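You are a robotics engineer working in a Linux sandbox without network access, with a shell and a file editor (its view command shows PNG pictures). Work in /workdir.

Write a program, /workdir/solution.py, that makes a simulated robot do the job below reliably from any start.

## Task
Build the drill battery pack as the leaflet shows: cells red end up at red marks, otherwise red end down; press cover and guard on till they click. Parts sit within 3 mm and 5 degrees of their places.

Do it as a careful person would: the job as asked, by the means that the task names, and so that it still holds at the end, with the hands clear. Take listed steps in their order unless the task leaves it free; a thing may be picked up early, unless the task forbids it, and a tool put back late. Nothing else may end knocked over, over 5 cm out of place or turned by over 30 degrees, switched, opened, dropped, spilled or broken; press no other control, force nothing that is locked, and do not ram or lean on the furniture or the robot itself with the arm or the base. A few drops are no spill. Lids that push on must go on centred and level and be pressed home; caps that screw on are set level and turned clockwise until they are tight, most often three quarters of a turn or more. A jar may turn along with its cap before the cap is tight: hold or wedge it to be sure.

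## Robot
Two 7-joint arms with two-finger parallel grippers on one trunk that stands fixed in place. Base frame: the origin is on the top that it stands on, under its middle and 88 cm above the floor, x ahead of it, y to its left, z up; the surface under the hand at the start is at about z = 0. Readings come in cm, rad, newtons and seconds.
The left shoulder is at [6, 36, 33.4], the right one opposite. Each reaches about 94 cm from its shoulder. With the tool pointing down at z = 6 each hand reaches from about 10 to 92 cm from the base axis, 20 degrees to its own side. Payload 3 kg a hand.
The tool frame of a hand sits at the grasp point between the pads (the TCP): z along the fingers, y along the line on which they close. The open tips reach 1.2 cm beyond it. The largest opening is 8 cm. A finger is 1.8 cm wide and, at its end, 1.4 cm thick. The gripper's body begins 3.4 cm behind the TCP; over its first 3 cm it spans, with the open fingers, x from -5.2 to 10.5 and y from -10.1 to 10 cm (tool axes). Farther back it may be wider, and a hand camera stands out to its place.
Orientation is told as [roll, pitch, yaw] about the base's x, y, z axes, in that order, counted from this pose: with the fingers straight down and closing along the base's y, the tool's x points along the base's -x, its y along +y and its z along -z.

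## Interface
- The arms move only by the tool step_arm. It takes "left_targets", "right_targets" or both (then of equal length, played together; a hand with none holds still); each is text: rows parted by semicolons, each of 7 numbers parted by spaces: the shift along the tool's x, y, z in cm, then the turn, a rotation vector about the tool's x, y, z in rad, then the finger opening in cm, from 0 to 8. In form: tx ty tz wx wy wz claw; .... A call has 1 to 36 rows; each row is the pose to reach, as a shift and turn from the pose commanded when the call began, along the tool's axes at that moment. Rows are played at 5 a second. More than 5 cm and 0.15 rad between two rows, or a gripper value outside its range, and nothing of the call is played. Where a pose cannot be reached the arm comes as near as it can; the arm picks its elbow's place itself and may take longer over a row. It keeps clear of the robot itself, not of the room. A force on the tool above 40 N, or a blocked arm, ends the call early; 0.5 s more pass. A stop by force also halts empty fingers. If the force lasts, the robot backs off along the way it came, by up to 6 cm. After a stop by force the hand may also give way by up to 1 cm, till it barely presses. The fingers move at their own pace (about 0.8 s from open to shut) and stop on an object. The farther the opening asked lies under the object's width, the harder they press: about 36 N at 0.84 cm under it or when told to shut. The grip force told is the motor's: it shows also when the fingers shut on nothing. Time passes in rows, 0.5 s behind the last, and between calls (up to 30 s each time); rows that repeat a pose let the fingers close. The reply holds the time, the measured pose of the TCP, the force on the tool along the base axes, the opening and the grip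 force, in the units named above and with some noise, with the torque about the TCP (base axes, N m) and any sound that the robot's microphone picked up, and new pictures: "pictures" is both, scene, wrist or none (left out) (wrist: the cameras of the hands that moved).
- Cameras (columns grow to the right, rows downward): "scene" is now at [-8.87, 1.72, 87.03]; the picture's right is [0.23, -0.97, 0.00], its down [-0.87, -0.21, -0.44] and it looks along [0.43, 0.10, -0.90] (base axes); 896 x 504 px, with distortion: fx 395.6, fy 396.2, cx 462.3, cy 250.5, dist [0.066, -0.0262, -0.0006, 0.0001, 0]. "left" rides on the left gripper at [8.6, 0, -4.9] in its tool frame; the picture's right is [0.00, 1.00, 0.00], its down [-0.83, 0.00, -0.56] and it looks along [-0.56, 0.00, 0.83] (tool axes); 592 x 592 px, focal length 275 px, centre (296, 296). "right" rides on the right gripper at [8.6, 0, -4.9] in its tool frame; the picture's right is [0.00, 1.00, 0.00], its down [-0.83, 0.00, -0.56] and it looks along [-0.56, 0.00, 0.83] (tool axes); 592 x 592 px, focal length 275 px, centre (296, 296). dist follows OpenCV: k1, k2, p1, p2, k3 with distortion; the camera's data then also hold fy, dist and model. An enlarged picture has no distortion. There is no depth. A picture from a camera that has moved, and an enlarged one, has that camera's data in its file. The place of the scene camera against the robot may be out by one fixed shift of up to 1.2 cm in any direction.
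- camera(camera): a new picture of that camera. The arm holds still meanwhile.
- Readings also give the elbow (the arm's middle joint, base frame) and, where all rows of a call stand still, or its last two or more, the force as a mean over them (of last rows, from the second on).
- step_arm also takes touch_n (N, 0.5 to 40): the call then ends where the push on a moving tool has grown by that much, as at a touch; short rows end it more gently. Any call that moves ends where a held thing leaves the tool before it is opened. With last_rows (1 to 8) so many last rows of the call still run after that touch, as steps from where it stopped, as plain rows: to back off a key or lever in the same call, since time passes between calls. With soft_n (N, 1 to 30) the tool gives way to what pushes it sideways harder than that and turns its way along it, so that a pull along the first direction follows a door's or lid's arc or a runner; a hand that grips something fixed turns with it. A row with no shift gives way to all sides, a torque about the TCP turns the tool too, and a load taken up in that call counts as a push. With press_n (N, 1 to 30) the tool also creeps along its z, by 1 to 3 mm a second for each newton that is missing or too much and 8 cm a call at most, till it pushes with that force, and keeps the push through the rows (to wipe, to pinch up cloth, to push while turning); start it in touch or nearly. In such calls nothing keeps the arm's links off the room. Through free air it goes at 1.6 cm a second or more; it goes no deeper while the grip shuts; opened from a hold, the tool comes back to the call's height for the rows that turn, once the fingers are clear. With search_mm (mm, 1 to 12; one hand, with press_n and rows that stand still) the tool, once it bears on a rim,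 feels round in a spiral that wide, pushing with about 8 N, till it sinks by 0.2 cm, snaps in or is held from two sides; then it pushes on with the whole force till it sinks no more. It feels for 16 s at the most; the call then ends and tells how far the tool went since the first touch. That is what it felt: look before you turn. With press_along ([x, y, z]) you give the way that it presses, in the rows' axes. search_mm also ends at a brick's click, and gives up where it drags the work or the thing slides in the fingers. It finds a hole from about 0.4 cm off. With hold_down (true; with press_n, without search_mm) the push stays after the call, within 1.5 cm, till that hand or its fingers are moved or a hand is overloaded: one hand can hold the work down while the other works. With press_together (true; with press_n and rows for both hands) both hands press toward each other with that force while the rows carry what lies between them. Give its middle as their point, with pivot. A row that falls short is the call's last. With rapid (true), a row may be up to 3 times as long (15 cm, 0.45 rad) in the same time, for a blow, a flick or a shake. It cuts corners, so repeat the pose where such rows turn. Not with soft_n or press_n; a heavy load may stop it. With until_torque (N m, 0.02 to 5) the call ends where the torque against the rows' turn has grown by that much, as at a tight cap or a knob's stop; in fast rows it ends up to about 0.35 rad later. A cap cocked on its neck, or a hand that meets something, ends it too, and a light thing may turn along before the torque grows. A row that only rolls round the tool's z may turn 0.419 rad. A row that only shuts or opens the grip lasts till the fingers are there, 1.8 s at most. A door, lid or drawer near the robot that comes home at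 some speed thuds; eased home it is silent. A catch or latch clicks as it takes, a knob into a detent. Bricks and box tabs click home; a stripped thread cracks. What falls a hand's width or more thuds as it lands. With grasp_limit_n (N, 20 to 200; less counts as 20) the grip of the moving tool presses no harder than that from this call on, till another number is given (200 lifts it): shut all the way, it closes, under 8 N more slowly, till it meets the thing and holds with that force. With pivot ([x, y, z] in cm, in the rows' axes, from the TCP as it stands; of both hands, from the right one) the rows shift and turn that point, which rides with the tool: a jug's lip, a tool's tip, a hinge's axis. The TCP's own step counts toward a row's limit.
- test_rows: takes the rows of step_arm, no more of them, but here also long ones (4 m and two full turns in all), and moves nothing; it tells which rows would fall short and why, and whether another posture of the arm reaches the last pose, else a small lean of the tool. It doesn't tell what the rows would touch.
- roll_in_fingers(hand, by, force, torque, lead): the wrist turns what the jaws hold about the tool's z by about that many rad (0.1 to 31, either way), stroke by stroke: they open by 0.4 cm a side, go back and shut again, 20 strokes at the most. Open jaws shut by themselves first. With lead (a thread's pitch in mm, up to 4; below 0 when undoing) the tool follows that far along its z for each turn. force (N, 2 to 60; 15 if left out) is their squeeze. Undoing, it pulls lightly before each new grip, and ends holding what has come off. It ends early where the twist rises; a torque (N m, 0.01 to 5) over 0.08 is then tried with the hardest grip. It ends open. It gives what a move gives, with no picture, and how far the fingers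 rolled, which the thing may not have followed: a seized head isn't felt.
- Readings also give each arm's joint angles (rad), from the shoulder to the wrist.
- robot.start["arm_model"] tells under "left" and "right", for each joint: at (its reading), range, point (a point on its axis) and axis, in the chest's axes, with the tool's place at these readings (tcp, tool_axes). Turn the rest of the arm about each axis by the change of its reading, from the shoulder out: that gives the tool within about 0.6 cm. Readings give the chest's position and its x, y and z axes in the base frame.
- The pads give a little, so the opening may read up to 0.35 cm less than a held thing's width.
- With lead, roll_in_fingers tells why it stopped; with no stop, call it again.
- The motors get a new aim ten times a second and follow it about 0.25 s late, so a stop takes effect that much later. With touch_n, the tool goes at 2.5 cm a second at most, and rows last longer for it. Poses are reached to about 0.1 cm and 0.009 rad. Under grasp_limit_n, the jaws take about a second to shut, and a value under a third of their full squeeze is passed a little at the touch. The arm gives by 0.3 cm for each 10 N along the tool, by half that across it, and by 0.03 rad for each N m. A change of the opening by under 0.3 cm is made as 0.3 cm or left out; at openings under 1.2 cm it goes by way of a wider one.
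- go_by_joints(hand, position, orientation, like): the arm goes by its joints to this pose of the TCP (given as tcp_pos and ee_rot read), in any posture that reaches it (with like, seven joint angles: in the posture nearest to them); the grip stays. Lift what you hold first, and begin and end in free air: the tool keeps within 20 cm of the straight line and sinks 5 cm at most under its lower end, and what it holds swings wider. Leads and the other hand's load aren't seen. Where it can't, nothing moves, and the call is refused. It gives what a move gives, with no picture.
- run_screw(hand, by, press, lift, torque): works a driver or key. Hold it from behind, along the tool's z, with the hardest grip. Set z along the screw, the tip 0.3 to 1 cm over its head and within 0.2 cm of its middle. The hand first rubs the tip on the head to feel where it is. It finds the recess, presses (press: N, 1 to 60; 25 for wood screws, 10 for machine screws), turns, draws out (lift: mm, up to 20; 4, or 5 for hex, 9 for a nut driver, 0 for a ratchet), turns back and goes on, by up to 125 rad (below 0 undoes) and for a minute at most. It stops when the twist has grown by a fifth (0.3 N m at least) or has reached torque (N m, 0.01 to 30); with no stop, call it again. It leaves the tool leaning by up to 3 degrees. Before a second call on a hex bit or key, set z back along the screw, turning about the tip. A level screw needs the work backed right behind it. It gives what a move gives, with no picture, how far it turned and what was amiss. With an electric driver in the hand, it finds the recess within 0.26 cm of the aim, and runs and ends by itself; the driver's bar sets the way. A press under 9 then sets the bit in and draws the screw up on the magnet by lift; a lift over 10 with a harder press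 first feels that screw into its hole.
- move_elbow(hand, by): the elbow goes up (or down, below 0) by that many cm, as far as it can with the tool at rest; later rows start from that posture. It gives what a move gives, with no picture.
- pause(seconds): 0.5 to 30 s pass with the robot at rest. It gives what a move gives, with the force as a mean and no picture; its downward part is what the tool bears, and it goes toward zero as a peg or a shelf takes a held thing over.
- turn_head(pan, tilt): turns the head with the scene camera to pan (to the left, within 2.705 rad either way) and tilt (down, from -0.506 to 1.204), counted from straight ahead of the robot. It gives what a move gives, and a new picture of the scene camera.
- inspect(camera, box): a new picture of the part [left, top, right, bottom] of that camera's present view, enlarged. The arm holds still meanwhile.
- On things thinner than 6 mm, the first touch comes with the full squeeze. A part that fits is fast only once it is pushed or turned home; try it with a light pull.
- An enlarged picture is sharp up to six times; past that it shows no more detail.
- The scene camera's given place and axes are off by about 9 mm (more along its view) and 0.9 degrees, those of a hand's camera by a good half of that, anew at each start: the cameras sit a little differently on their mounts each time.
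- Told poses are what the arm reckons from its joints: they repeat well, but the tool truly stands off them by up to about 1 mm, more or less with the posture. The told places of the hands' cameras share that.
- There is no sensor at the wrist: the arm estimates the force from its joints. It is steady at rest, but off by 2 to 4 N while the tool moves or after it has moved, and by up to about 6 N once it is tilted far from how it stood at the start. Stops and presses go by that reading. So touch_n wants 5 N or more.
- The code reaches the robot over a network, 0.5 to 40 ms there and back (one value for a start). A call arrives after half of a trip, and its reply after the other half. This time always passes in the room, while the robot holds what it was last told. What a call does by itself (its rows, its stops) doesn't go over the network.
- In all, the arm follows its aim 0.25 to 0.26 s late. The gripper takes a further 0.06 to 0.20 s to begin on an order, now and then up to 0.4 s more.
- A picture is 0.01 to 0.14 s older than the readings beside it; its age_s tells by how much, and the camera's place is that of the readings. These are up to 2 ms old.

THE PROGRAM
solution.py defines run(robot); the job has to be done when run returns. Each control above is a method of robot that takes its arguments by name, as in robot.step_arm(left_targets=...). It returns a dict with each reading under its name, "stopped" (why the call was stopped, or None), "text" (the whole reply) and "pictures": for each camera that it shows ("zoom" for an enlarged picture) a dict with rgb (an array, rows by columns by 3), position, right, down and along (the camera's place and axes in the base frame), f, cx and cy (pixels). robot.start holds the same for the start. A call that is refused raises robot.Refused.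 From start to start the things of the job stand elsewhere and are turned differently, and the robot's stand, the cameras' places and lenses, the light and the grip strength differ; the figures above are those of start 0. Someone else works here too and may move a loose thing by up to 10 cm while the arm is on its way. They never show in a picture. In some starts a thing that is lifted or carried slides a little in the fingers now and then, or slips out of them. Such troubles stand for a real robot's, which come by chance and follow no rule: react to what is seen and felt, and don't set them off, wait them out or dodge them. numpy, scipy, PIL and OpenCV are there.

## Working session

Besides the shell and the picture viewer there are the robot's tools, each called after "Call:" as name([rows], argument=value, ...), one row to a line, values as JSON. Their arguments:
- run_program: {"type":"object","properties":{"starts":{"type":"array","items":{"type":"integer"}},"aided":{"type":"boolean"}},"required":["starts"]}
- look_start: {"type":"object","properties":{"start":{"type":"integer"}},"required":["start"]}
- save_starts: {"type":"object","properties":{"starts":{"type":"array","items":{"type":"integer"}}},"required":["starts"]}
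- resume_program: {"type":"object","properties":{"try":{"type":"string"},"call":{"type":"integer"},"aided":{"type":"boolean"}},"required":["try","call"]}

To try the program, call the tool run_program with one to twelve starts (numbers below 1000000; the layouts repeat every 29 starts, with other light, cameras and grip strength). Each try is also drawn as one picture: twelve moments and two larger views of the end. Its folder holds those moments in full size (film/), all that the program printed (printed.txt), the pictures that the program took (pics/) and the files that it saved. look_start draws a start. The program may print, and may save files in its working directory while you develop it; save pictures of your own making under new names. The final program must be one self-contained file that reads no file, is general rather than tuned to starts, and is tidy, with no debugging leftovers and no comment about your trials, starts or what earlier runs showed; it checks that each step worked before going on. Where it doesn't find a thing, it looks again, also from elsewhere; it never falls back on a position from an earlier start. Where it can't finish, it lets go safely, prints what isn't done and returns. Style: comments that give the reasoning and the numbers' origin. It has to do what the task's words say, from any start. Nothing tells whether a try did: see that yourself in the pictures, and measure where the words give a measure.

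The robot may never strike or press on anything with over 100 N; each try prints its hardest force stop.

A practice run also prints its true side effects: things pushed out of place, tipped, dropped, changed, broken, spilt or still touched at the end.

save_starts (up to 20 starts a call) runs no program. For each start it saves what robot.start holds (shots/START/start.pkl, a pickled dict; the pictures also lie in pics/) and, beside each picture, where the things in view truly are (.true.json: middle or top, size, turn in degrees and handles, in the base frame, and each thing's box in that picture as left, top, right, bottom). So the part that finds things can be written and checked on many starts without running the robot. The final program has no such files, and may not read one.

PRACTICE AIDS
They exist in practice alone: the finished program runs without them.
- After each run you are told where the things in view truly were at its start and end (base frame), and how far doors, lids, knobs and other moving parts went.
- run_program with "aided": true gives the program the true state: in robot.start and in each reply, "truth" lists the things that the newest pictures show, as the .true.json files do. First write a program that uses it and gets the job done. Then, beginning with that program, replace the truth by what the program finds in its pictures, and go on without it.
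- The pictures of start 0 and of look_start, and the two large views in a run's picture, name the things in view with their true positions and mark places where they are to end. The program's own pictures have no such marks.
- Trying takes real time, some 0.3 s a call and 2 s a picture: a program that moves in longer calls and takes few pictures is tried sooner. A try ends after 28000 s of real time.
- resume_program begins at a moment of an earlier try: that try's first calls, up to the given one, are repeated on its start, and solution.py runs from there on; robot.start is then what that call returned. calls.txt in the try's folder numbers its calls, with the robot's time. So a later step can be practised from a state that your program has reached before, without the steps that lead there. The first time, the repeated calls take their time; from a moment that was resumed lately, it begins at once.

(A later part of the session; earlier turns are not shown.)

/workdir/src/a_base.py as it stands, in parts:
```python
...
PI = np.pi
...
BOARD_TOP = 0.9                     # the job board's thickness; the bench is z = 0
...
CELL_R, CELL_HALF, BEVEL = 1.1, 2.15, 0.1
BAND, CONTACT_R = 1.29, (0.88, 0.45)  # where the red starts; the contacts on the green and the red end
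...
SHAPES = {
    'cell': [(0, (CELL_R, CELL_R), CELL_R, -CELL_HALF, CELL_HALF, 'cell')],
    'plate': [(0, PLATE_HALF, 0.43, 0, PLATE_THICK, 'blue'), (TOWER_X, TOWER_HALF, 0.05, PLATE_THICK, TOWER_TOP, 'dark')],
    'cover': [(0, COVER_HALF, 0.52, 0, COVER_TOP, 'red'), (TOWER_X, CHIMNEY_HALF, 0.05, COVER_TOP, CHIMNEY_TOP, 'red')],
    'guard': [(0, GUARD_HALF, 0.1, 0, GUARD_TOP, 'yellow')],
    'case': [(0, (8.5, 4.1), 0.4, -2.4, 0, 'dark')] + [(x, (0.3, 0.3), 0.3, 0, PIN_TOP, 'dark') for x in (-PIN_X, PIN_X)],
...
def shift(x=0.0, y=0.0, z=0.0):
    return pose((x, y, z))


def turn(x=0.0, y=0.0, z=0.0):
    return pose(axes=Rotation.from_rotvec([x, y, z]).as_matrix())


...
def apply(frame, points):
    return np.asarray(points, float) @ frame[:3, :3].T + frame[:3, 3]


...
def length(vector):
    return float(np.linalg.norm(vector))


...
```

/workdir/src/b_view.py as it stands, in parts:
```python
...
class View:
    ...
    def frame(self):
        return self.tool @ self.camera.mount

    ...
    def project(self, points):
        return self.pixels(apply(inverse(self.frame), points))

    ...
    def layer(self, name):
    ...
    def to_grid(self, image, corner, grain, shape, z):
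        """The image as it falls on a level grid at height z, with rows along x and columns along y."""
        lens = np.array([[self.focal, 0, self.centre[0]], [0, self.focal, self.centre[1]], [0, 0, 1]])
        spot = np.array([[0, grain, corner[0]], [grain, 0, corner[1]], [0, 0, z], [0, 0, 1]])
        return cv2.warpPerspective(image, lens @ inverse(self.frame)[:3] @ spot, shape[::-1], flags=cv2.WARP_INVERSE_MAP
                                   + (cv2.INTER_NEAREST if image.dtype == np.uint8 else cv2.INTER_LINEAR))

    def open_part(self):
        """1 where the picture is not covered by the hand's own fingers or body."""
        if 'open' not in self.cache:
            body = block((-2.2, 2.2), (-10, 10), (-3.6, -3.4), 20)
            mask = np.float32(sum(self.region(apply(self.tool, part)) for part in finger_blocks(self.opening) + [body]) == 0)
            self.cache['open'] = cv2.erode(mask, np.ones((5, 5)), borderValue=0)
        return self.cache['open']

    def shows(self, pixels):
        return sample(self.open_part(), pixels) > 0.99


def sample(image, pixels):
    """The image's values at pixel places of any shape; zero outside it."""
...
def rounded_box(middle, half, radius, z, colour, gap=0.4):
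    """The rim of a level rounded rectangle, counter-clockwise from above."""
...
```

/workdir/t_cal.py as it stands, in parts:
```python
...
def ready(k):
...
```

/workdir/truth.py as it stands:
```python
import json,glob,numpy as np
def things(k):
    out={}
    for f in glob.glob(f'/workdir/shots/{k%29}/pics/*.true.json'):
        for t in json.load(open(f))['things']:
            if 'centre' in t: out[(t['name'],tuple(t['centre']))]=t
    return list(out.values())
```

View /workdir/tmp/a.png

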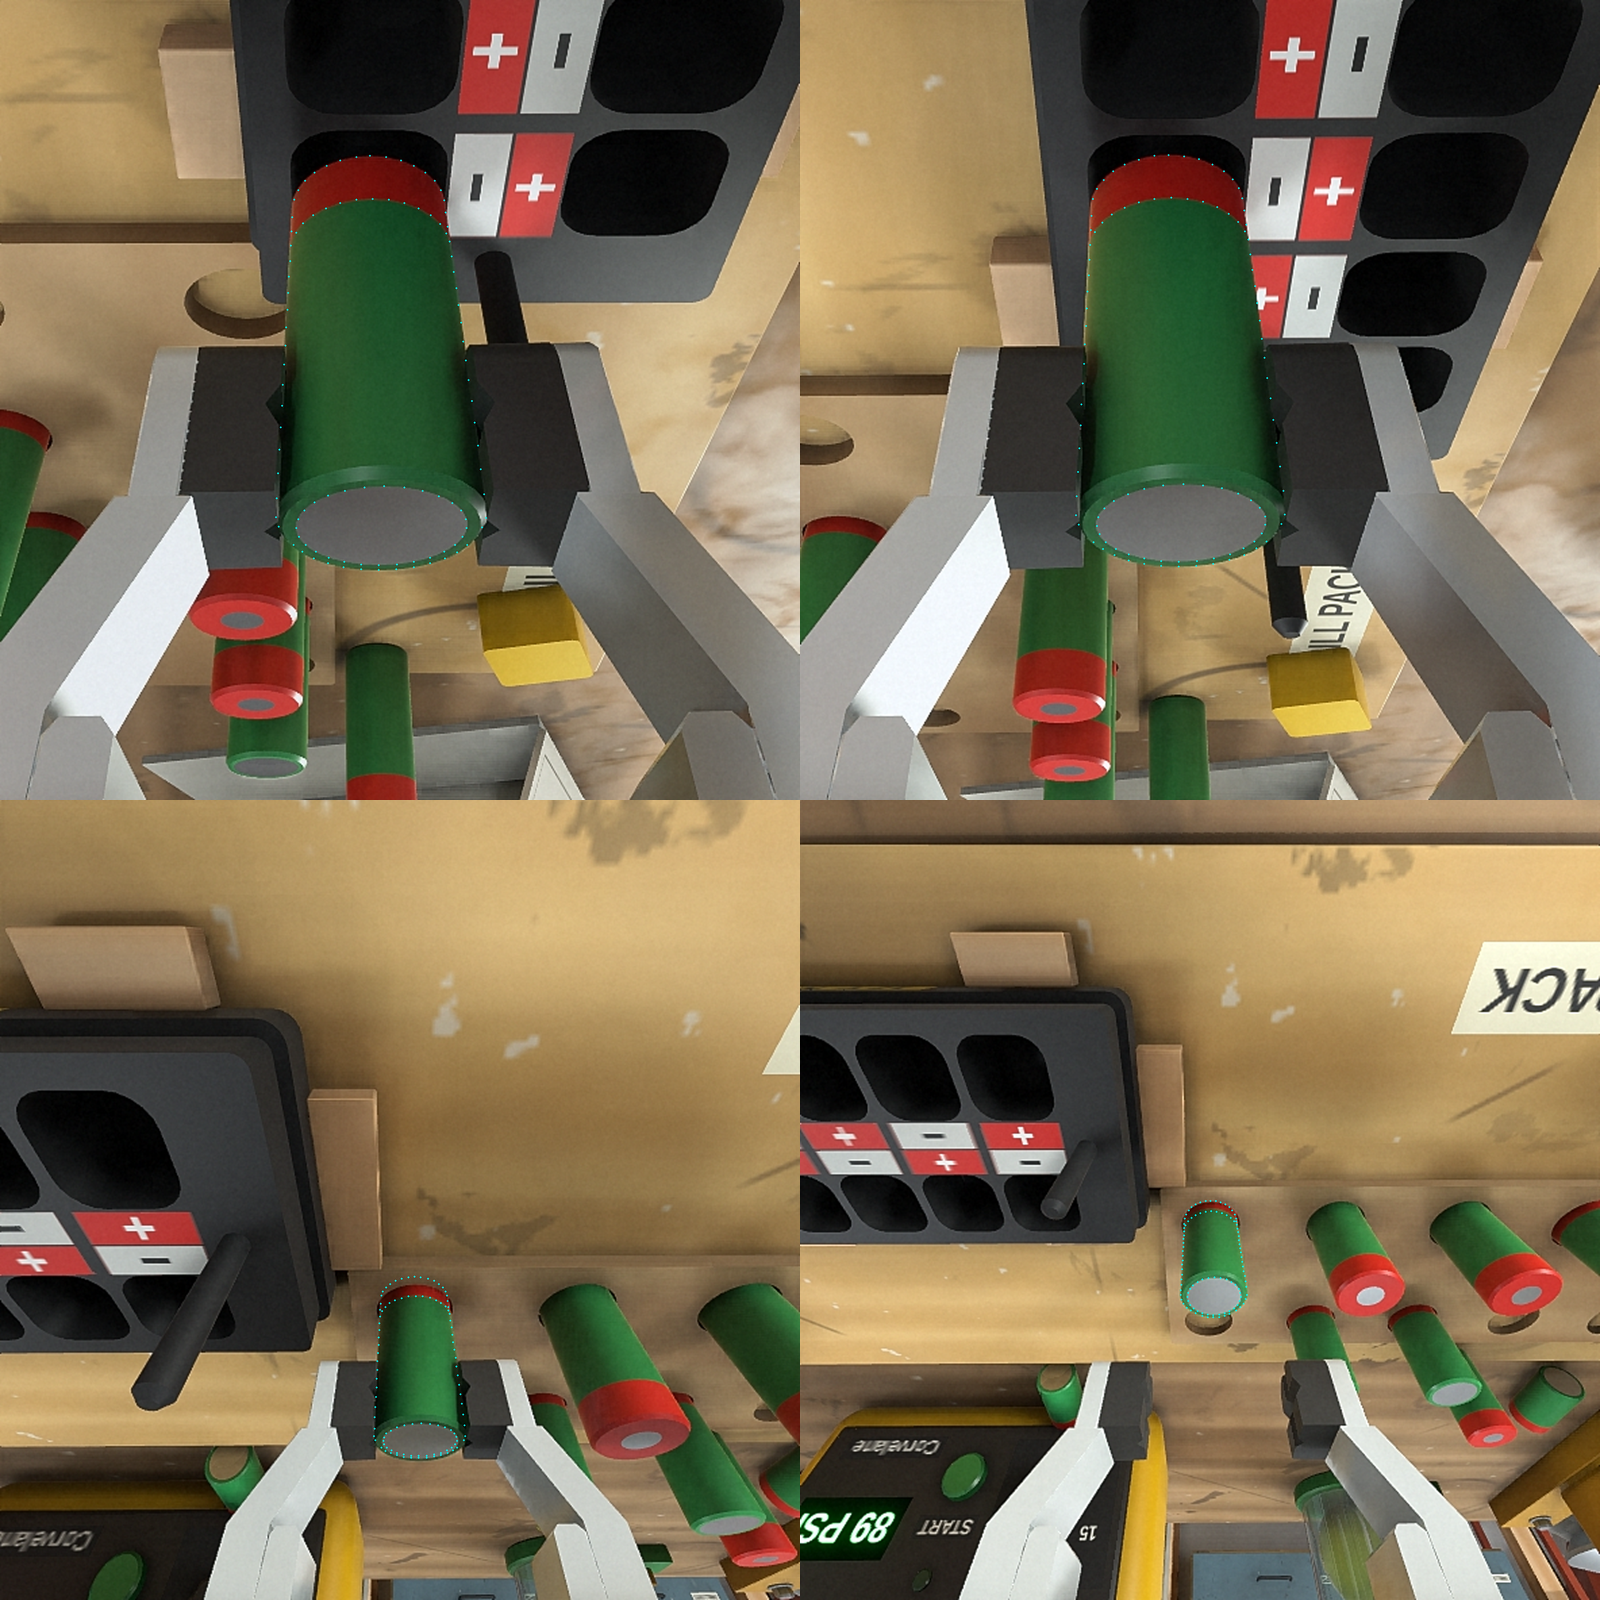

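Call:
run_program(starts=[0,2,3,7,9,10,13,14,20,27])

```text
start 0: the program ran to its end; ended at 35 s after 30 calls; force stops 0; side effects: none; picture: runs/014_start0/film.png
truly, at the start (base frame, cm): pack cell middle [31.5, 50.6, 1.1], turned 177.0 degrees; pack cell middle [32.3, 39.6, 3.1], turned 90.0 degrees; pack cell middle [32.3, 34.4, 3.1], turned -90.0 degrees; pack cell middle [32.3, 29.2, 3.1], turned -90.0 degrees; pack cell middle [32.3, 24.0, 3.1], turned 90.0 degrees; pack cell middle [38.5, 44.8, 3.1], turned -90.0 degrees; pack cell middle [47.0, 39.3, 1.1], turned 91.0 degrees; pack cell middle [38.5, 34.4, 3.1], turned 90.0 degrees; pack cell middle [38.5, 29.2, 3.1], turned 90.0 degrees; pack cell middle [42.7, 17.4, 3.1], turned 23.0 degrees; link plate middle [18.1, -5.4, 3.0], turned -19.0 degrees; pack cover middle [39.8, -9.2, 4.5], turned -94.0 degrees; contact guard middle [41.7, 4.6, 1.7], turned 141.0 degrees; tire inflator air chuck middle [54.0, 2.0, 14.3], turned -90.0 degrees; tire inflator plug middle [69.7, 15.0, 20.0], turned -90.0 degrees; tire inflator middle [53.8, 10.0, 8.2], turned -90.0 degrees
truly, at the end (base frame, cm): pack cell middle [31.5, 50.6, 1.1], turned 177.0 degrees; pack cell middle [32.3, 39.6, 3.1], turned 90.0 degrees; pack cell middle [32.3, 34.4, 3.1], turned -90.0 degrees; pack cell middle [32.3, 29.2, 3.1], turned -90.0 degrees; pack cell middle [32.3, 24.0, 3.1], turned 90.0 degrees; pack cell middle [38.5, 44.8, 3.1], turned -90.0 degrees; pack cell middle [47.0, 39.3, 1.1], turned 91.0 degrees; pack cell middle [38.5, 34.4, 3.1], turned 90.0 degrees; pack cell middle [38.5, 29.2, 3.1], turned 90.0 degrees; pack cell middle [42.7, 17.4, 3.1], turned 23.0 degrees; link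 plate middle [18.1, -5.4, 3.0], turned -19.0 degrees; pack cover middle [39.8, -9.2, 4.5], turned -94.0 degrees; contact guard middle [41.7, 4.6, 1.7], turned 141.0 degrees; arbor press lever middle [59.9, -37.3, 35.0], turned to -0.0 degrees (shut 0.0, open 110.0); ball pressurizer cap middle [65.0, 37.0, 22.8], turned 90.0 degrees; maple block middle [32.0, -44.0, 3.5], turned 100.0 degrees
truly, parts that move: tire inflator start button slides from 0 (shut) to 4 (open) mm: -0 at the start, -0 to -0 on the way, -0 at the end; tire inflator pressure dial turns from 0 (shut) to 120 (open) degrees: 0 at the start, 0 to 0 on the way, 0 at the end; arbor press lever turns from 0 (shut) to 110 (open) degrees: -0 at the start, -0 to -0 on the way, -0 at the end; arbor press ram slides from 0 (shut) to 60 (open) mm: -0 at the start, -0 to -0 on the way, -0 at the end
right [27.819 13.003  3.317] -1.5693 0.027
left [27.786 12.985  3.266] -1.5666 0.022

start 2: the program ran to its end; ended at 36 s after 30 calls; force stops 0; side effects: none; picture: runs/014_start2/film.png
truly, at the start (base frame, cm): pack cell middle [28.9, 45.4, 3.1], turned -98.0 degrees; pack cell middle [32.3, 39.6, 3.1], turned 90.0 degrees; pack cell middle [32.3, 34.4, 3.1], turned -90.0 degrees; pack cell middle [32.3, 29.2, 3.1], turned -90.0 degrees; pack cell middle [32.3, 24.0, 3.1], turned 90.0 degrees; pack cell middle [47.0, 45.9, 1.1], turned 90.0 degrees; pack cell middle [42.6, 37.9, 3.1], turned -40.0 degrees; pack cell middle [38.5, 34.4, 3.1], turned 90.0 degrees; pack cell middle [38.5, 29.2, 3.1], turned 90.0 degrees; pack cell middle [46.0, 14.9, 1.1], turned 89.0 degrees; link plate middle [22.2, -9.1, 3.2], turned -164.0 degrees; pack cover middle [37.4, -9.2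, 4.5], turned -90.0 degrees; contact guard middle [23.9, 41.4, 1.7], turned 108.0 degrees; tire inflator plug middle [69.7, 15.0, 20.0], turned -90.0 degrees; tire inflator air chuck middle [54.0, 2.0, 14.3], turned -90.0 degrees; ball pressurizer cap middle [65.0, 37.0, 22.8], turned 90.0 degrees
truly, at the end (base frame, cm): pack cell middle [28.9, 45.4, 3.1], turned -98.0 degrees; pack cell middle [32.3, 39.6, 3.1], turned 90.0 degrees; pack cell middle [32.3, 34.4, 3.1], turned -90.0 degrees; pack cell middle [32.3, 29.2, 3.1], turned -90.0 degrees; pack cell middle [32.3, 24.0, 3.1], turned 90.0 degrees; pack cell middle [47.0, 45.9, 1.1], turned 90.0 degrees; pack cell middle [42.6, 37.9, 3.1], turned -40.0 degrees; pack cell middle [38.5, 34.4, 3.1], turned 90.0 degrees; pack cell middle [38.5, 29.2, 3.1], turned 90.0 degrees; pack cell middle [46.0, 14.9, 1.1], turned 89.0 degrees; link plate middle [22.2, -9.1, 3.2], turned -164.0 degrees; pack cover middle [37.4, -9.2, 4.5], turned -90.0 degrees; contact guard middle [23.9, 41.4, 1.7], turned 108.0 degrees; arbor press lever middle [59.9, -37.3, 35.0], turned to -0.0 degrees (shut 0.0, open 110.0); arbor press ram middle [65.0, -44.0, 24.8], slid to -0.0 (shut 0.0, open 6.0); ball pressurizer cap middle [65.0, 37.0, 22.8], turned 90.0 degrees
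truly, parts that move: tire inflator start button slides from 0 (shut) to 4 (open) mm: -0 at the start, -0 to -0 on the way, -0 at the end; tire inflator pressure dial turns from 0 (shut) to 120 (open) degrees: 0 at the start, 0 to 0 on the way, 0 at the end; arbor press lever turns from 0 (shut) to 110 (open) degrees: -0 at the start, -0 to -0 on the way, -0 at the end; arbor press ram slides from 0 (shut) to 60 (open) mm: -0 at the start, -0 to -0 on the way, -0 at the end
right [27.831 12.968  3.3  ] -1.5701 0.019
left [27.819 12.965  3.336] -1.5698 0.018

start 3: the program ran to its end; ended at 34 s after 30 calls; force stops 0; side effects: none; picture: runs/014_start3/film.png
truly, at the start (base frame, cm): pack cell middle [32.3, 44.8, 3.1], turned -90.0 degrees; pack cell middle [32.3, 39.6, 3.1], turned 90.0 degrees; pack cell middle [32.3, 34.4, 3.1], turned -90.0 degrees; pack cell middle [32.3, 29.2, 3.1], turned -90.0 degrees; pack cell middle [32.3, 24.0, 3.1], turned 90.0 degrees; pack cell middle [38.5, 44.8, 3.1], turned -90.0 degrees; pack cell middle [38.5, 39.6, 3.1], turned -90.0 degrees; pack cell middle [38.5, 34.4, 3.1], turned 90.0 degrees; pack cell middle [38.5, 29.2, 3.1], turned 90.0 degrees; pack cell middle [36.4, 20.0, 3.1], turned -80.0 degrees; link plate middle [22.8, -16.3, 3.2], turned 88.0 degrees; pack cover middle [37.9, -6.1, 4.5], turned 83.0 degrees; contact guard middle [44.5, 13.7, 1.3], turned -65.0 degrees; tire inflator air chuck middle [54.0, 2.0, 14.3], turned -90.0 degrees; tire inflator plug middle [69.7, 15.0, 20.0], turned -90.0 degrees; ball pressurizer cap middle [65.0, 37.0, 22.8], turned 90.0 degrees
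truly, at the end (base frame, cm): pack cell middle [32.3, 44.8, 3.1], turned -90.0 degrees; pack cell middle [32.3, 39.6, 3.1], turned 90.0 degrees; pack cell middle [32.3, 34.4, 3.1], turned -90.0 degrees; pack cell middle [32.3, 29.2, 3.1], turned -90.0 degrees; pack cell middle [32.3, 24.0, 3.1], turned 90.0 degrees; pack cell middle [38.5, 44.8, 3.1], turned -90.0 degrees; pack cell middle [38.5, 39.6, 3.1], turned -90.0 degrees; pack cell middle [38.5, 34.4, 3.1], turned 90.0 degrees; pack cell middle [38.5, 29.2, 3.1], turned 90.0 degrees; pack cell middle [36.4, 20.0, 3.1], turned -80.0 degrees; link plate middle [22.8, -16.3, 3.2], turned 88.0 degrees; pack cover middle [37.9, -6.1, 4.5], turned 83.0 degrees; contact guard middle [44.5, 13.7, 1.3], turned -65.0 degrees; arbor press lever middle [59.9, -37.3, 35.0], turned to -0.0 degrees (shut 0.0, open 110.0); ball pressurizer cap middle [65.0, 37.0, 22.8], turned 90.0 degrees; maple block middle [32.0, -44.0, 3.5], turned 100.0 degrees
truly, parts that move: tire inflator start button slides from 0 (shut) to 4 (open) mm: -0 at the start, -0 to -0 on the way, -0 at the end; tire inflator pressure dial turns from 0 (shut) to 120 (open) degrees: 0 at the start, 0 to 0 on the way, 0 at the end; hydraulic press ram slides from 0 (shut) to 70 (open) mm: 0 at the start, 0 to 0 on the way, 0 at the end; arbor press lever turns from 0 (shut) to 110 (open) degrees: -0 at the start, -0 to -0 on the way, -0 at the end
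right [27.819 12.968  3.269] -1.5709 0.026
left [27.804 13.02   3.274] -1.5710 0.030

start 7: the program ran to its end; ended at 35 s after 30 calls; force stops 0; side effects: none; picture: runs/014_start7/film.png
truly, at the start (base frame, cm): pack cell middle [32.3, 34.8, 3.1], turned -90.0 degrees; pack cell middle [32.3, 29.6, 3.1], turned 90.0 degrees; pack cell middle [32.3, 24.4, 3.1], turned -90.0 degrees; pack cell middle [32.3, 19.2, 3.1], turned -90.0 degrees; pack cell middle [32.3, 14.0, 3.1], turned 90.0 degrees; pack cell middle [38.5, 34.8, 3.1], turned -90.0 degrees; pack cell middle [38.5, 29.6, 3.1], turned -90.0 degrees; pack cell middle [38.5, 24.4, 3.1], turned 90.0 degrees; pack cell middle [38.5, 19.2, 3.1], turned 90.0 degrees; pack cell middle [46.0, 19.5, 1.1], turned 93.0 degrees; link plate middle [20.0, -15.0, 3.1], turned 158.0 degrees; pack cover middle [39.0, -17.6, 4.5], turned 92.0 degrees; contact guard middle [24.2, 17.0, 1.7], turned 2.0 degrees; hydraulic press ram middle [57.0, 62.0, 26.8], slid to 0.0 (shut 0.0, open 7.0); tire inflator plug middle [69.7, 5.0, 20.0], turned -90.0 degrees; ball pressurizer cap middle [65.0, 27.0, 22.8], turned 90.0 degrees
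truly, at the end (base frame, cm): pack cell middle [32.3, 34.8, 3.1], turned -90.0 degrees; pack cell middle [32.3, 29.6, 3.1], turned 90.0 degrees; pack cell middle [32.3, 24.4, 3.1], turned -90.0 degrees; pack cell middle [32.3, 19.2, 3.1], turned -90.0 degrees; pack cell middle [32.3, 14.0, 3.1], turned 90.0 degrees; pack cell middle [38.5, 34.8, 3.1], turned -90.0 degrees; pack cell middle [38.5, 29.6, 3.1], turned -90.0 degrees; pack cell middle [38.5, 24.4, 3.1], turned 90.0 degrees; pack cell middle [38.5, 19.2, 3.1], turned 90.0 degrees; pack cell middle [46.0, 19.5, 1.1], turned 93.0 degrees; link plate middle [20.0, -15.0, 3.1], turned 158.0 degrees; pack cover middle [39.0, -17.6, 4.5], turned 92.0 degrees; contact guard middle [24.2, 17.0, 1.7], turned 2.0 degrees; tire inflator air chuck middle [54.0, -8.0, 14.3], turned -90.0 degrees; tire inflator hose middle [54.1, -20.4, 6.2]; ball pressurizer cap middle [65.0, 27.0, 22.8], turned 90.0 degrees
truly, parts that move: hydraulic press ram slides from 0 (shut) to 70 (open) mm: 0 at the start, 0 to 0 on the way, 0 at the end; tire inflator pressure dial turns from 0 (shut) to 120 (open) degrees: 0 at the start, 0 to 0 on the way, 0 at the end; tire inflator start button slides from 0 (shut) to 4 (open) mm: -0 at the start, -0 to -0 on the way, -0 at the end; arbor press lever turns from 0 (shut) to 110 (open) degrees: -0 at the start, -0 to -0 on the way, -0 at the end
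right [27.789  2.99   3.248] -1.5683 0.027
left [27.883  3.031  3.299] -1.5752 0.030

start 9: the program ran to its end; ended at 35 s after 30 calls; force stops 0; side effects: none; picture: runs/014_start9/film.png
truly, at the start (base frame, cm): pack cell middle [32.3, 44.8, 3.1], turned -90.0 degrees; pack cell middle [32.3, 39.6, 3.1], turned 90.0 degrees; pack cell middle [32.3, 34.4, 3.1], turned -90.0 degrees; pack cell middle [32.3, 29.2, 3.1], turned -90.0 degrees; pack cell middle [32.3, 24.0, 3.1], turned 90.0 degrees; pack cell middle [38.0, 51.5, 1.1], turned 176.0 degrees; pack cell middle [38.5, 39.6, 3.1], turned -90.0 degrees; pack cell middle [38.5, 34.4, 3.1], turned 90.0 degrees; pack cell middle [38.5, 29.2, 3.1], turned 90.0 degrees; pack cell middle [34.9, 18.9, 3.1], turned -26.0 degrees; link plate middle [20.5, -10.9, 3.2], turned -122.0 degrees; pack cover middle [37.4, -9.2, 4.5], turned -90.0 degrees; contact guard middle [43.8, 39.3, 1.3], turned -91.0 degrees; tire inflator air chuck middle [54.0, 2.0, 14.3], turned -90.0 degrees; ball pressurizer cap middle [65.0, 37.0, 22.8], turned 90.0 degrees; tire inflator middle [53.8, 10.0, 8.2], turned -90.0 degrees
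truly, at the end (base frame, cm): pack cell middle [32.3, 44.8, 3.1], turned -90.0 degrees; pack cell middle [32.3, 39.6, 3.1], turned 90.0 degrees; pack cell middle [32.3, 34.4, 3.1], turned -90.0 degrees; pack cell middle [32.3, 29.2, 3.1], turned -90.0 degrees; pack cell middle [32.3, 24.0, 3.1], turned 90.0 degrees; pack cell middle [38.0, 51.5, 1.1], turned 176.0 degrees; pack cell middle [38.5, 39.6, 3.1], turned -90.0 degrees; pack cell middle [38.5, 34.4, 3.1], turned 90.0 degrees; pack cell middle [38.5, 29.2, 3.1], turned 90.0 degrees; pack cell middle [34.9, 18.9, 3.1], turned -26.0 degrees; link plate middle [20.5, -10.9, 3.2], turned -122.0 degrees; pack cover middle [37.4, -9.2, 4.5], turned -90.0 degrees; contact guard middle [43.8, 39.3, 1.3], turned -91.0 degrees; ball pressurizer cap middle [65.0, 37.0, 22.8], turned 90.0 degrees; maple block middle [32.0, -44.0, 3.5], turned 100.0 degrees; tire inflator hose middle [54.1, -10.4, 6.2]
truly, parts that move: tire inflator start button slides from 0 (shut) to 4 (open) mm: -0 at the start, -0 to -0 on the way, -0 at the end; tire inflator pressure dial turns from 0 (shut) to 120 (open) degrees: 0 at the start, 0 to 0 on the way, 0 at the end; arbor press lever turns from 0 (shut) to 110 (open) degrees: -0 at the start, -0 to -0 on the way, -0 at the end; arbor press ram slides from 0 (shut) to 60 (open) mm: -0 at the start, -0 to -0 on the way, -0 at the end
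right [27.773 12.983  3.308] -1.5687 0.103
left [27.789 13.038  3.251] -1.5706 0.014

start 10: the program ran to its end; ended at 35 s after 30 calls; force stops 0; side effects: none; picture: runs/014_start10/film.png
truly, at the start (base frame, cm): pack cell middle [30.9, 41.5, 1.1], turned -1.0 degrees; pack cell middle [32.3, 29.6, 3.1], turned 90.0 degrees; pack cell middle [28.7, 23.4, 3.1], turned 93.0 degrees; pack cell middle [29.1, 18.0, 3.1], turned 67.0 degrees; pack cell middle [32.3, 14.0, 3.1], turned 90.0 degrees; pack cell middle [41.6, 35.7, 3.1], turned 53.0 degrees; pack cell middle [41.9, 31.4, 3.1], turned -115.0 degrees; pack cell middle [38.5, 24.4, 3.1], turned 90.0 degrees; pack cell middle [38.5, 19.2, 3.1], turned 90.0 degrees; pack cell middle [46.0, 13.5, 1.1], turned 90.0 degrees; link plate middle [23.9, -11.7, 3.2], turned 10.0 degrees; pack cover middle [40.2, -22.4, 4.5], turned 96.0 degrees; contact guard middle [41.9, -7.6, 1.7], turned -86.0 degrees; hydraulic press ram middle [57.0, 62.0, 26.8], slid to 0.0 (shut 0.0, open 7.0); tire inflator air chuck middle [54.0, -8.0, 14.3], turned -90.0 degrees; tire inflator plug middle [69.7, 5.0, 20.0], turned -90.0 degrees
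truly, at the end (base frame, cm): pack cell middle [30.9, 41.5, 1.1], turned -1.0 degrees; pack cell middle [32.3, 29.6, 3.1], turned 90.0 degrees; pack cell middle [28.7, 23.4, 3.1], turned 93.0 degrees; pack cell middle [29.1, 18.0, 3.1], turned 67.0 degrees; pack cell middle [32.3, 14.0, 3.1], turned 90.0 degrees; pack cell middle [41.6, 35.7, 3.1], turned 53.0 degrees; pack cell middle [41.9, 31.4, 3.1], turned -115.0 degrees; pack cell middle [38.5, 24.4, 3.1], turned 90.0 degrees; pack cell middle [38.5, 19.2, 3.1], turned 90.0 degrees; pack cell middle [46.0, 13.5, 1.1], turned 90.0 degrees; link plate middle [23.9, -11.7, 3.2], turned 10.0 degrees; pack cover middle [40.2, -22.4, 4.5], turned 96.0 degrees; contact guard middle [41.9, -7.6, 1.7], turned -86.0 degrees; arbor press lever middle [60.0, -47.3, 35.0], turned to -0.0 degrees (shut 0.0, open 110.0); tire inflator air chuck middle [54.0, -8.0, 14.3], turned -90.0 degrees; tire inflator hose middle [54.1, -20.4, 6.2]
truly, parts that move: hydraulic press ram slides from 0 (shut) to 70 (open) mm: 0 at the start, 0 to 0 on the way, 0 at the end; tire inflator pressure dial turns from 0 (shut) to 120 (open) degrees: 0 at the start, 0 to 0 on the way, 0 at the end; tire inflator start button slides from 0 (shut) to 4 (open) mm: -0 at the start, -0 to -0 on the way, -0 at the end; arbor press lever turns from 0 (shut) to 110 (open) degrees: -0 at the start, -0 to -0 on the way, -0 at the end
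right [27.76   3.026  3.259] -1.5705 0.023
left [27.76   2.944  3.313] -1.5703 0.051

start 13: the program ran to its end; ended at 34 s after 30 calls; force stops 0; side effects: none; picture: runs/014_start13/film.png
truly, at the start (base frame, cm): pack cell middle [30.2, 51.2, 1.1], turned 0.0 degrees; pack cell middle [32.3, 39.6, 3.1], turned 90.0 degrees; pack cell middle [32.3, 34.4, 3.1], turned -90.0 degrees; pack cell middle [32.3, 29.2, 3.1], turned -90.0 degrees; pack cell middle [32.3, 24.0, 3.1], turned 90.0 degrees; pack cell middle [36.8, 51.5, 1.1], turned -1.0 degrees; pack cell middle [44.2, 40.6, 2.2], turned -47.0 degrees; pack cell middle [38.5, 34.4, 3.1], turned 90.0 degrees; pack cell middle [38.5, 29.2, 3.1], turned 90.0 degrees; pack cell middle [38.5, 24.0, 3.1], turned -90.0 degrees; link plate middle [23.5, -11.9, 3.2], turned 136.0 degrees; pack cover middle [37.4, -9.2, 4.5], turned -90.0 degrees; contact guard middle [42.9, 17.2, 1.7], turned -65.0 degrees; tire inflator air chuck middle [54.0, 2.0, 14.3], turned -90.0 degrees; tire inflator plug middle [69.7, 15.0, 20.0], turned -90.0 degrees; tire inflator middle [53.8, 10.0, 8.2], turned -90.0 degrees
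truly, at the end (base frame, cm): pack cell middle [30.2, 51.2, 1.1], turned 0.0 degrees; pack cell middle [32.3, 39.6, 3.1], turned 90.0 degrees; pack cell middle [32.3, 34.4, 3.1], turned -90.0 degrees; pack cell middle [32.3, 29.2, 3.1], turned -90.0 degrees; pack cell middle [32.3, 24.0, 3.1], turned 90.0 degrees; pack cell middle [36.8, 51.5, 1.1], turned -1.0 degrees; pack cell middle [44.2, 40.6, 2.2], turned -47.0 degrees; pack cell middle [38.5, 34.4, 3.1], turned 90.0 degrees; pack cell middle [38.5, 29.2, 3.1], turned 90.0 degrees; pack cell middle [38.5, 24.0, 3.1], turned -90.0 degrees; link plate middle [23.5, -11.9, 3.2], turned 136.0 degrees; pack cover middle [37.4, -9.2, 4.5], turned -90.0 degrees; contact guard middle [42.9, 17.2, 1.7], turned -65.0 degrees; arbor press lever middle [59.9, -37.3, 35.0], turned to -0.0 degrees (shut 0.0, open 110.0); ball pressurizer cap middle [65.0, 37.0, 22.8], turned 90.0 degrees; maple block middle [32.0, -44.0, 3.5], turned 100.0 degrees
truly, parts that move: tire inflator start button slides from 0 (shut) to 4 (open) mm: -0 at the start, -0 to -0 on the way, -0 at the end; tire inflator pressure dial turns from 0 (shut) to 120 (open) degrees: 0 at the start, 0 to 0 on the way, 0 at the end; arbor press lever turns from 0 (shut) to 110 (open) degrees: -0 at the start, -0 to -0 on the way, -0 at the end; arbor press ram slides from 0 (shut) to 60 (open) mm: -0 at the start, -0 to -0 on the way, -0 at the end
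right [27.832 13.062  3.324] -1.5713 0.022
left [27.776 13.013  3.261] -1.5688 0.014

start 14: the program ran to its end; ended at 34 s after 30 calls; force stops 0; side effects: none; picture: runs/014_start14/film.png
truly, at the start (base frame, cm): pack cell middle [28.7, 49.4, 2.2], turned 60.0 degrees; pack cell middle [32.3, 39.6, 3.1], turned 90.0 degrees; pack cell middle [28.6, 33.6, 3.1], turned 131.0 degrees; pack cell middle [32.3, 29.2, 3.1], turned -90.0 degrees; pack cell middle [32.3, 24.0, 3.1], turned 90.0 degrees; pack cell middle [35.5, 48.9, 2.2], turned -100.0 degrees; pack cell middle [46.2, 42.5, 1.1], turned 88.0 degrees; pack cell middle [38.5, 34.4, 3.1], turned 90.0 degrees; pack cell middle [38.5, 29.2, 3.1], turned 90.0 degrees; pack cell middle [40.4, 18.5, 3.1], turned -55.0 degrees; link plate middle [19.4, -11.0, 3.0], turned -26.0 degrees; pack cover middle [37.4, -9.2, 4.5], turned -90.0 degrees; contact guard middle [20.3, 29.8, 1.6], turned 32.0 degrees; tire inflator air chuck middle [54.0, 2.0, 14.3], turned -90.0 degrees; tire inflator plug middle [69.7, 15.0, 20.0], turned -90.0 degrees; tire inflator middle [53.8, 10.0, 8.2], turned -90.0 degrees
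truly, at the end (base frame, cm): pack cell middle [28.7, 49.4, 2.2], turned 60.0 degrees; pack cell middle [32.3, 39.6, 3.1], turned 90.0 degrees; pack cell middle [28.6, 33.6, 3.1], turned 131.0 degrees; pack cell middle [32.3, 29.2, 3.1], turned -90.0 degrees; pack cell middle [32.3, 24.0, 3.1], turned 90.0 degrees; pack cell middle [35.5, 48.9, 2.2], turned -100.0 degrees; pack cell middle [46.2, 42.5, 1.1], turned 88.0 degrees; pack cell middle [38.5, 34.4, 3.1], turned 90.0 degrees; pack cell middle [38.5, 29.2, 3.1], turned 90.0 degrees; pack cell middle [40.4, 18.5, 3.1], turned -55.0 degrees; link plate middle [19.4, -11.0, 3.0], turned -26.0 degrees; pack cover middle [37.4, -9.2, 4.5], turned -90.0 degrees; contact guard middle [20.3, 29.8, 1.6], turned 32.0 degrees; arbor press lever middle [59.9, -37.3, 35.0], turned to -0.0 degrees (shut 0.0, open 110.0); ball pressurizer cap middle [65.0, 37.0, 22.8], turned 90.0 degrees; maple block middle [32.0, -44.0, 3.5], turned 100.0 degrees
truly, parts that move: tire inflator start button slides from 0 (shut) to 4 (open) mm: -0 at the start, -0 to -0 on the way, -0 at the end; tire inflator pressure dial turns from 0 (shut) to 120 (open) degrees: 0 at the start, 0 to 0 on the way, 0 at the end; hydraulic press ram slides from 0 (shut) to 70 (open) mm: 0 at the start, 0 to 0 on the way, 0 at the end; arbor press lever turns from 0 (shut) to 110 (open) degrees: -0 at the start, -0 to -0 on the way, -0 at the end
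right [27.788 13.008  3.31 ] -1.5675 0.094
left [27.776 12.979  3.295] -1.5673 0.026

start 20: the program ran to its end; ended at 38 s after 30 calls; force stops 0; side effects: none; picture: runs/014_start20/film.png
truly, at the start (base frame, cm): pack cell middle [32.3, 44.8, 3.1], turned -90.0 degrees; pack cell middle [32.3, 39.6, 3.1], turned 90.0 degrees; pack cell middle [29.3, 35.7, 3.1], turned 129.0 degrees; pack cell middle [32.3, 29.2, 3.1], turned -90.0 degrees; pack cell middle [32.3, 24.0, 3.1], turned 90.0 degrees; pack cell middle [37.3, 49.0, 2.2], turned 109.0 degrees; pack cell middle [46.3, 40.8, 1.1], turned 91.0 degrees; pack cell middle [38.5, 34.4, 3.1], turned 90.0 degrees; pack cell middle [38.5, 29.2, 3.1], turned 90.0 degrees; pack cell middle [46.2, 23.8, 1.1], turned -90.0 degrees; link plate middle [21.6, -9.7, 3.2], turned -34.0 degrees; pack cover middle [37.4, -9.2, 4.5], turned -90.0 degrees; contact guard middle [44.4, 14.9, 1.3], turned -33.0 degrees; tire inflator air chuck middle [54.0, 2.0, 14.3], turned -90.0 degrees; tire inflator middle [53.8, 10.0, 8.2], turned -90.0 degrees; tire inflator start button middle [47.9, 10.0, 4.8], slid to -0.0 (shut 0.0, open 0.4)
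truly, at the end (base frame, cm): pack cell middle [32.3, 44.8, 3.1], turned -90.0 degrees; pack cell middle [32.3, 39.6, 3.1], turned 90.0 degrees; pack cell middle [29.3, 35.7, 3.1], turned 129.0 degrees; pack cell middle [32.3, 29.2, 3.1], turned -90.0 degrees; pack cell middle [32.3, 24.0, 3.1], turned 90.0 degrees; pack cell middle [37.3, 49.0, 2.2], turned 109.0 degrees; pack cell middle [46.3, 40.8, 1.1], turned 91.0 degrees; pack cell middle [38.5, 34.4, 3.1], turned 90.0 degrees; pack cell middle [38.5, 29.2, 3.1], turned 90.0 degrees; pack cell middle [46.2, 23.8, 1.1], turned -90.0 degrees; link plate middle [21.6, -9.7, 3.2], turned -34.0 degrees; pack cover middle [37.4, -9.2, 4.5], turned -90.0 degrees; contact guard middle [44.4, 14.9, 1.3], turned -33.0 degrees; arbor press lever middle [59.9, -37.3, 35.0], turned to -0.0 degrees (shut 0.0, open 110.0); ball pressurizer cap middle [65.0, 37.0, 22.8], turned 90.0 degrees; maple block middle [32.0, -44.0, 3.5], turned 100.0 degrees
truly, parts that move: tire inflator start button slides from 0 (shut) to 4 (open) mm: -0 at the start, -0 to -0 on the way, -0 at the end; tire inflator pressure dial turns from 0 (shut) to 120 (open) degrees: 0 at the start, 0 to 0 on the way, 0 at the end; arbor press lever turns from 0 (shut) to 110 (open) degrees: -0 at the start, -0 to -0 on the way, -0 at the end
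right [27.855 12.964  3.327] -1.5722 0.021
left [27.837 13.016  3.293] -1.5725 0.014

start 27: the program ran to its end; ended at 34 s after 30 calls; force stops 0; side effects: none; picture: runs/014_start27/film.png
truly, at the start (base frame, cm): pack cell middle [32.3, 44.8, 3.1], turned -90.0 degrees; pack cell middle [32.3, 39.6, 3.1], turned 90.0 degrees; pack cell middle [32.3, 34.4, 3.1], turned -90.0 degrees; pack cell middle [32.3, 29.2, 3.1], turned -90.0 degrees; pack cell middle [32.3, 24.0, 3.1], turned 90.0 degrees; pack cell middle [38.5, 44.8, 3.1], turned -90.0 degrees; pack cell middle [41.5, 39.5, 3.1], turned -135.0 degrees; pack cell middle [38.5, 34.4, 3.1], turned 90.0 degrees; pack cell middle [38.5, 29.2, 3.1], turned 90.0 degrees; pack cell middle [40.0, 17.1, 3.1], turned 3.0 degrees; link plate middle [19.2, -7.8, 3.0], turned -43.0 degrees; pack cover middle [37.4, -9.2, 4.5], turned -90.0 degrees; contact guard middle [19.3, 28.2, 1.2], turned 86.0 degrees; tire inflator air chuck middle [54.0, 2.0, 14.3], turned -90.0 degrees; tire inflator plug middle [69.7, 15.0, 20.0], turned -90.0 degrees; tire inflator middle [53.8, 10.0, 8.2], turned -90.0 degrees
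truly, at the end (base frame, cm): pack cell middle [32.3, 44.8, 3.1], turned -90.0 degrees; pack cell middle [32.3, 39.6, 3.1], turned 90.0 degrees; pack cell middle [32.3, 34.4, 3.1], turned -90.0 degrees; pack cell middle [32.3, 29.2, 3.1], turned -90.0 degrees; pack cell middle [32.3, 24.0, 3.1], turned 90.0 degrees; pack cell middle [38.5, 44.8, 3.1], turned -90.0 degrees; pack cell middle [41.5, 39.5, 3.1], turned -135.0 degrees; pack cell middle [38.5, 34.4, 3.1], turned 90.0 degrees; pack cell middle [38.5, 29.2, 3.1], turned 90.0 degrees; pack cell middle [40.0, 17.1, 3.1], turned 3.0 degrees; link plate middle [19.2, -7.8, 3.0], turned -43.0 degrees; pack cover middle [37.4, -9.2, 4.5], turned -90.0 degrees; contact guard middle [19.3, 28.2, 1.2], turned 86.0 degrees; arbor press lever middle [59.9, -37.3, 35.0], turned to -0.0 degrees (shut 0.0, open 110.0); arbor press ram middle [65.0, -44.0, 24.8], slid to -0.0 (shut 0.0, open 6.0); ball pressurizer cap middle [65.0, 37.0, 22.8], turned 90.0 degrees
truly, parts that move: tire inflator start button slides from 0 (shut) to 4 (open) mm: -0 at the start, -0 to -0 on the way, -0 at the end; tire inflator pressure dial turns from 0 (shut) to 120 (open) degrees: 0 at the start, 0 to 0 on the way, 0 at the end; arbor press lever turns from 0 (shut) to 110 (open) degrees: -0 at the start, -0 to -0 on the way, -0 at the end; arbor press ram slides from 0 (shut) to 60 (open) mm: -0 at the start, -0 to -0 on the way, -0 at the end
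right [27.814 13.004  3.302] -1.5700 0.038
left [27.835 13.054  3.292] -1.5684 0.023
```

```bash
cd /workdir
cat > src/c_scene.py <<'E'


# ---------------------------------------------------------------- finding the parts

CORNER, EXTENT = np.array([4.0, -46.0]), np.array([60.0, 116.0])    # the stretch of bench that the arms work on
COUNTS = {'cover': 1, 'plate': 1, 'guard': 1, 'cell': 10}


class Part:
    def __init__(self, kind, frame):
        self.kind, self.frame = kind, frame

    @property
    def upright(self):
        return abs(self.frame[2, 2]) > 0.97


def probes(kind, grow):
    """A few rings of points round a part's main body, this far outside its walls."""
    _, half, radius, low, high, _ = SHAPES[kind][0]
    heights = np.linspace(low + 0.2 * (high - low), high - 0.1, 2 if high - low < 2 else 3)
    return np.concatenate([rounded_box((0, 0), np.add(half, grow), max(radius + grow, 0), z, '', 0.6 * half[1])[0]
                           for z in heights])


def lays(kind):
    """The ways in which a part may rest, turned in steps and on the bench or on the board."""
    if kind == 'cell':
        ways = [shift(z=CELL_HALF)] + [shift(z=CELL_R) @ turn(z=yaw) @ turn(y=PI / 2) for yaw in np.arange(0, PI, PI / 10)]
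    else:
        ways = [turn(z=yaw) for yaw in (np.arange(0, PI / 2, PI / 10) if kind == 'guard' else np.arange(0, PI, PI / 30))]
    return [shift(z=base) @ way for base in (0, BOARD_TOP) for way in ways]


def guesses(views, kind):
    """Poses, the best first, at which the part's inside has its colour in all views and its outside not."""
    grain, rise = 0.3, 0.45
    shape = tuple(int(n) for n in EXTENT / grain)
    colour, top = SHAPES[kind][0][5], SHAPES[kind][0][4] - SHAPES[kind][0][3] + BOARD_TOP
    images = [np.dstack([view.layer(colour) * view.open_part(), view.open_part()]) for view in views]
    sums = np.array([sum(view.to_grid(image, CORNER, grain, shape, z) for view, image in zip(views, images))
                     for z in np.arange(0, top + rise, rise)])
    volume = sums[..., 0] / np.maximum(sums[..., 1], 2)     # one view alone proves nothing
    found = []
    for lay in lays(kind):
        middle = apply(lay, probes(kind, -0.3))[:, 2].mean()
        spots = np.argwhere(cv2.blur(volume[int(round(middle / rise))], (9, 9) if kind == 'plate' else (3, 3)) > 0.45)
        score = np.zeros(len(spots))
        for grow, weight in ((-0.3, 1), (0.45, -0.6)):
            x, y, z = np.round(apply(lay, probes(kind, grow)) / (grain, grain, rise)).astype(int).T
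            score += weight * volume[np.clip(z, 0, len(volume) - 1), np.clip(spots[:, :1] + x, 0, shape[0] - 1),
                                     np.clip(spots[:, 1:] + y, 0, shape[1] - 1)].mean(1)
        found += [(score[k], shift(*(CORNER + spots[k] * grain)) @ lay) for k in np.argsort(-score)[:300] if score[k] > 0.35]
    return sorted(found, key=lambda each: -each[0])


def shown(views, points, colour):
    """The share of these points that have the colour, in the views that hold them."""
    values = [sample(view.layer(colour), view.project(points))[view.shows(view.project(points))] for view in views]
    return np.concatenate(values + [[0]]).mean()


def red_end_first(views, frame):
    """The cell's pose with z toward the end that looks red."""
    both = [frame, frame @ turn(x=PI)]
    ring = rounded_box((0, 0), (0.85, 0.85), 0.85, CELL_HALF - 0.3, '', 0.4)[0]
    redness = [shown(views, apply(each, ring), 'red') for each in both]
    if abs(frame[2, 2]) > 0.7:                          # of a standing cell only the upper end is sure to show
        upper = int(frame[2, 2] < 0)
        return both[upper] if redness[upper] > 0.4 else both[1 - upper]
    return both[int(np.argmax(redness))]
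E
cat > tmp/v.py <<'E'
from t_cal import *
from truth import things
NAME={'cell':'pack cell','plate':'link plate','cover':'pack cover','guard':'contact guard'}
for k in [0,14,10]:
    S,wide=ready(k); T=things(k)
    for kind in COUNTS:
        t0=time.time(); G=guesses(wide,kind); dt=time.time()-t0
        out=[]
        for s,g in G:
            if all(length(g[:2,3]-o[1][:2,3])>2.1 for o in out): out.append((s,g))
        tt=[t for t in T if t['name']==NAME[kind]]
        print(k,kind,len(G),'%.2fs'%dt,' '.join('%.2f/%.1f'%(s,min(length(g[:2,3]-t['centre'][:2]) for t in tt)) for s,g in out[:COUNTS[kind]+4]))
E
python tmp/v.py
```

```text
0 cover 3381 0.91s 0.63/0.1 0.56/2.2 0.55/2.0 0.49/4.3 0.48/4.1
0 plate 644 0.34s 0.64/0.2 0.49/2.6 0.48/3.3 0.39/1.9 0.38/6.4
0 guard 3000 0.25s 0.65/0.1 0.47/50.3 0.44/21.3 0.42/22.3 0.42/22.1
0 cell 6600 0.96s 0.79/0.1 0.78/0.1 0.77/0.0 0.76/0.2 0.75/0.1 0.74/0.2 0.69/0.1 0.69/0.2 0.68/0.1 0.67/0.2 0.57/19.3 0.56/34.9 0.55/19.5 0.53/16.8
14 cover 3386 0.95s 0.60/0.1 0.51/2.0 0.50/2.2 0.44/4.3 0.43/4.1
14 plate 630 0.37s 0.68/0.3 0.49/2.1 0.48/2.7 0.41/2.1 0.41/6.3
14 guard 3000 0.31s 0.79/0.3 0.46/36.1 0.45/31.8 0.44/38.4 0.43/40.6
14 cell 6600 1.11s 0.75/0.1 0.74/0.1 0.73/0.1 0.72/0.2 0.70/0.1 0.67/0.1 0.66/0.2 0.65/0.0 0.64/0.1 0.63/0.2 0.56/20.1 0.56/21.3 0.55/35.7 0.53/16.4
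10 cover 3988 0.83s 0.71/0.1 0.62/2.2 0.59/2.0 0.54/4.1 0.53/4.3
10 plate 736 0.32s 0.78/0.1 0.54/2.2 0.53/2.1 0.44/4.4 0.44/4.2
10 guard 3000 0.25s 0.71/0.3 0.48/52.5 0.48/22.1 0.47/21.9 0.45/22.4
10 cell 6600 0.95s 0.74/0.1 0.72/0.1 0.71/0.1 0.70/0.1 0.69/0.1 0.67/0.2 0.66/0.1 0.64/0.1 0.61/0.1 0.59/0.2 0.57/27.9 0.57/20.4 0.56/19.9 0.56/29.6
```

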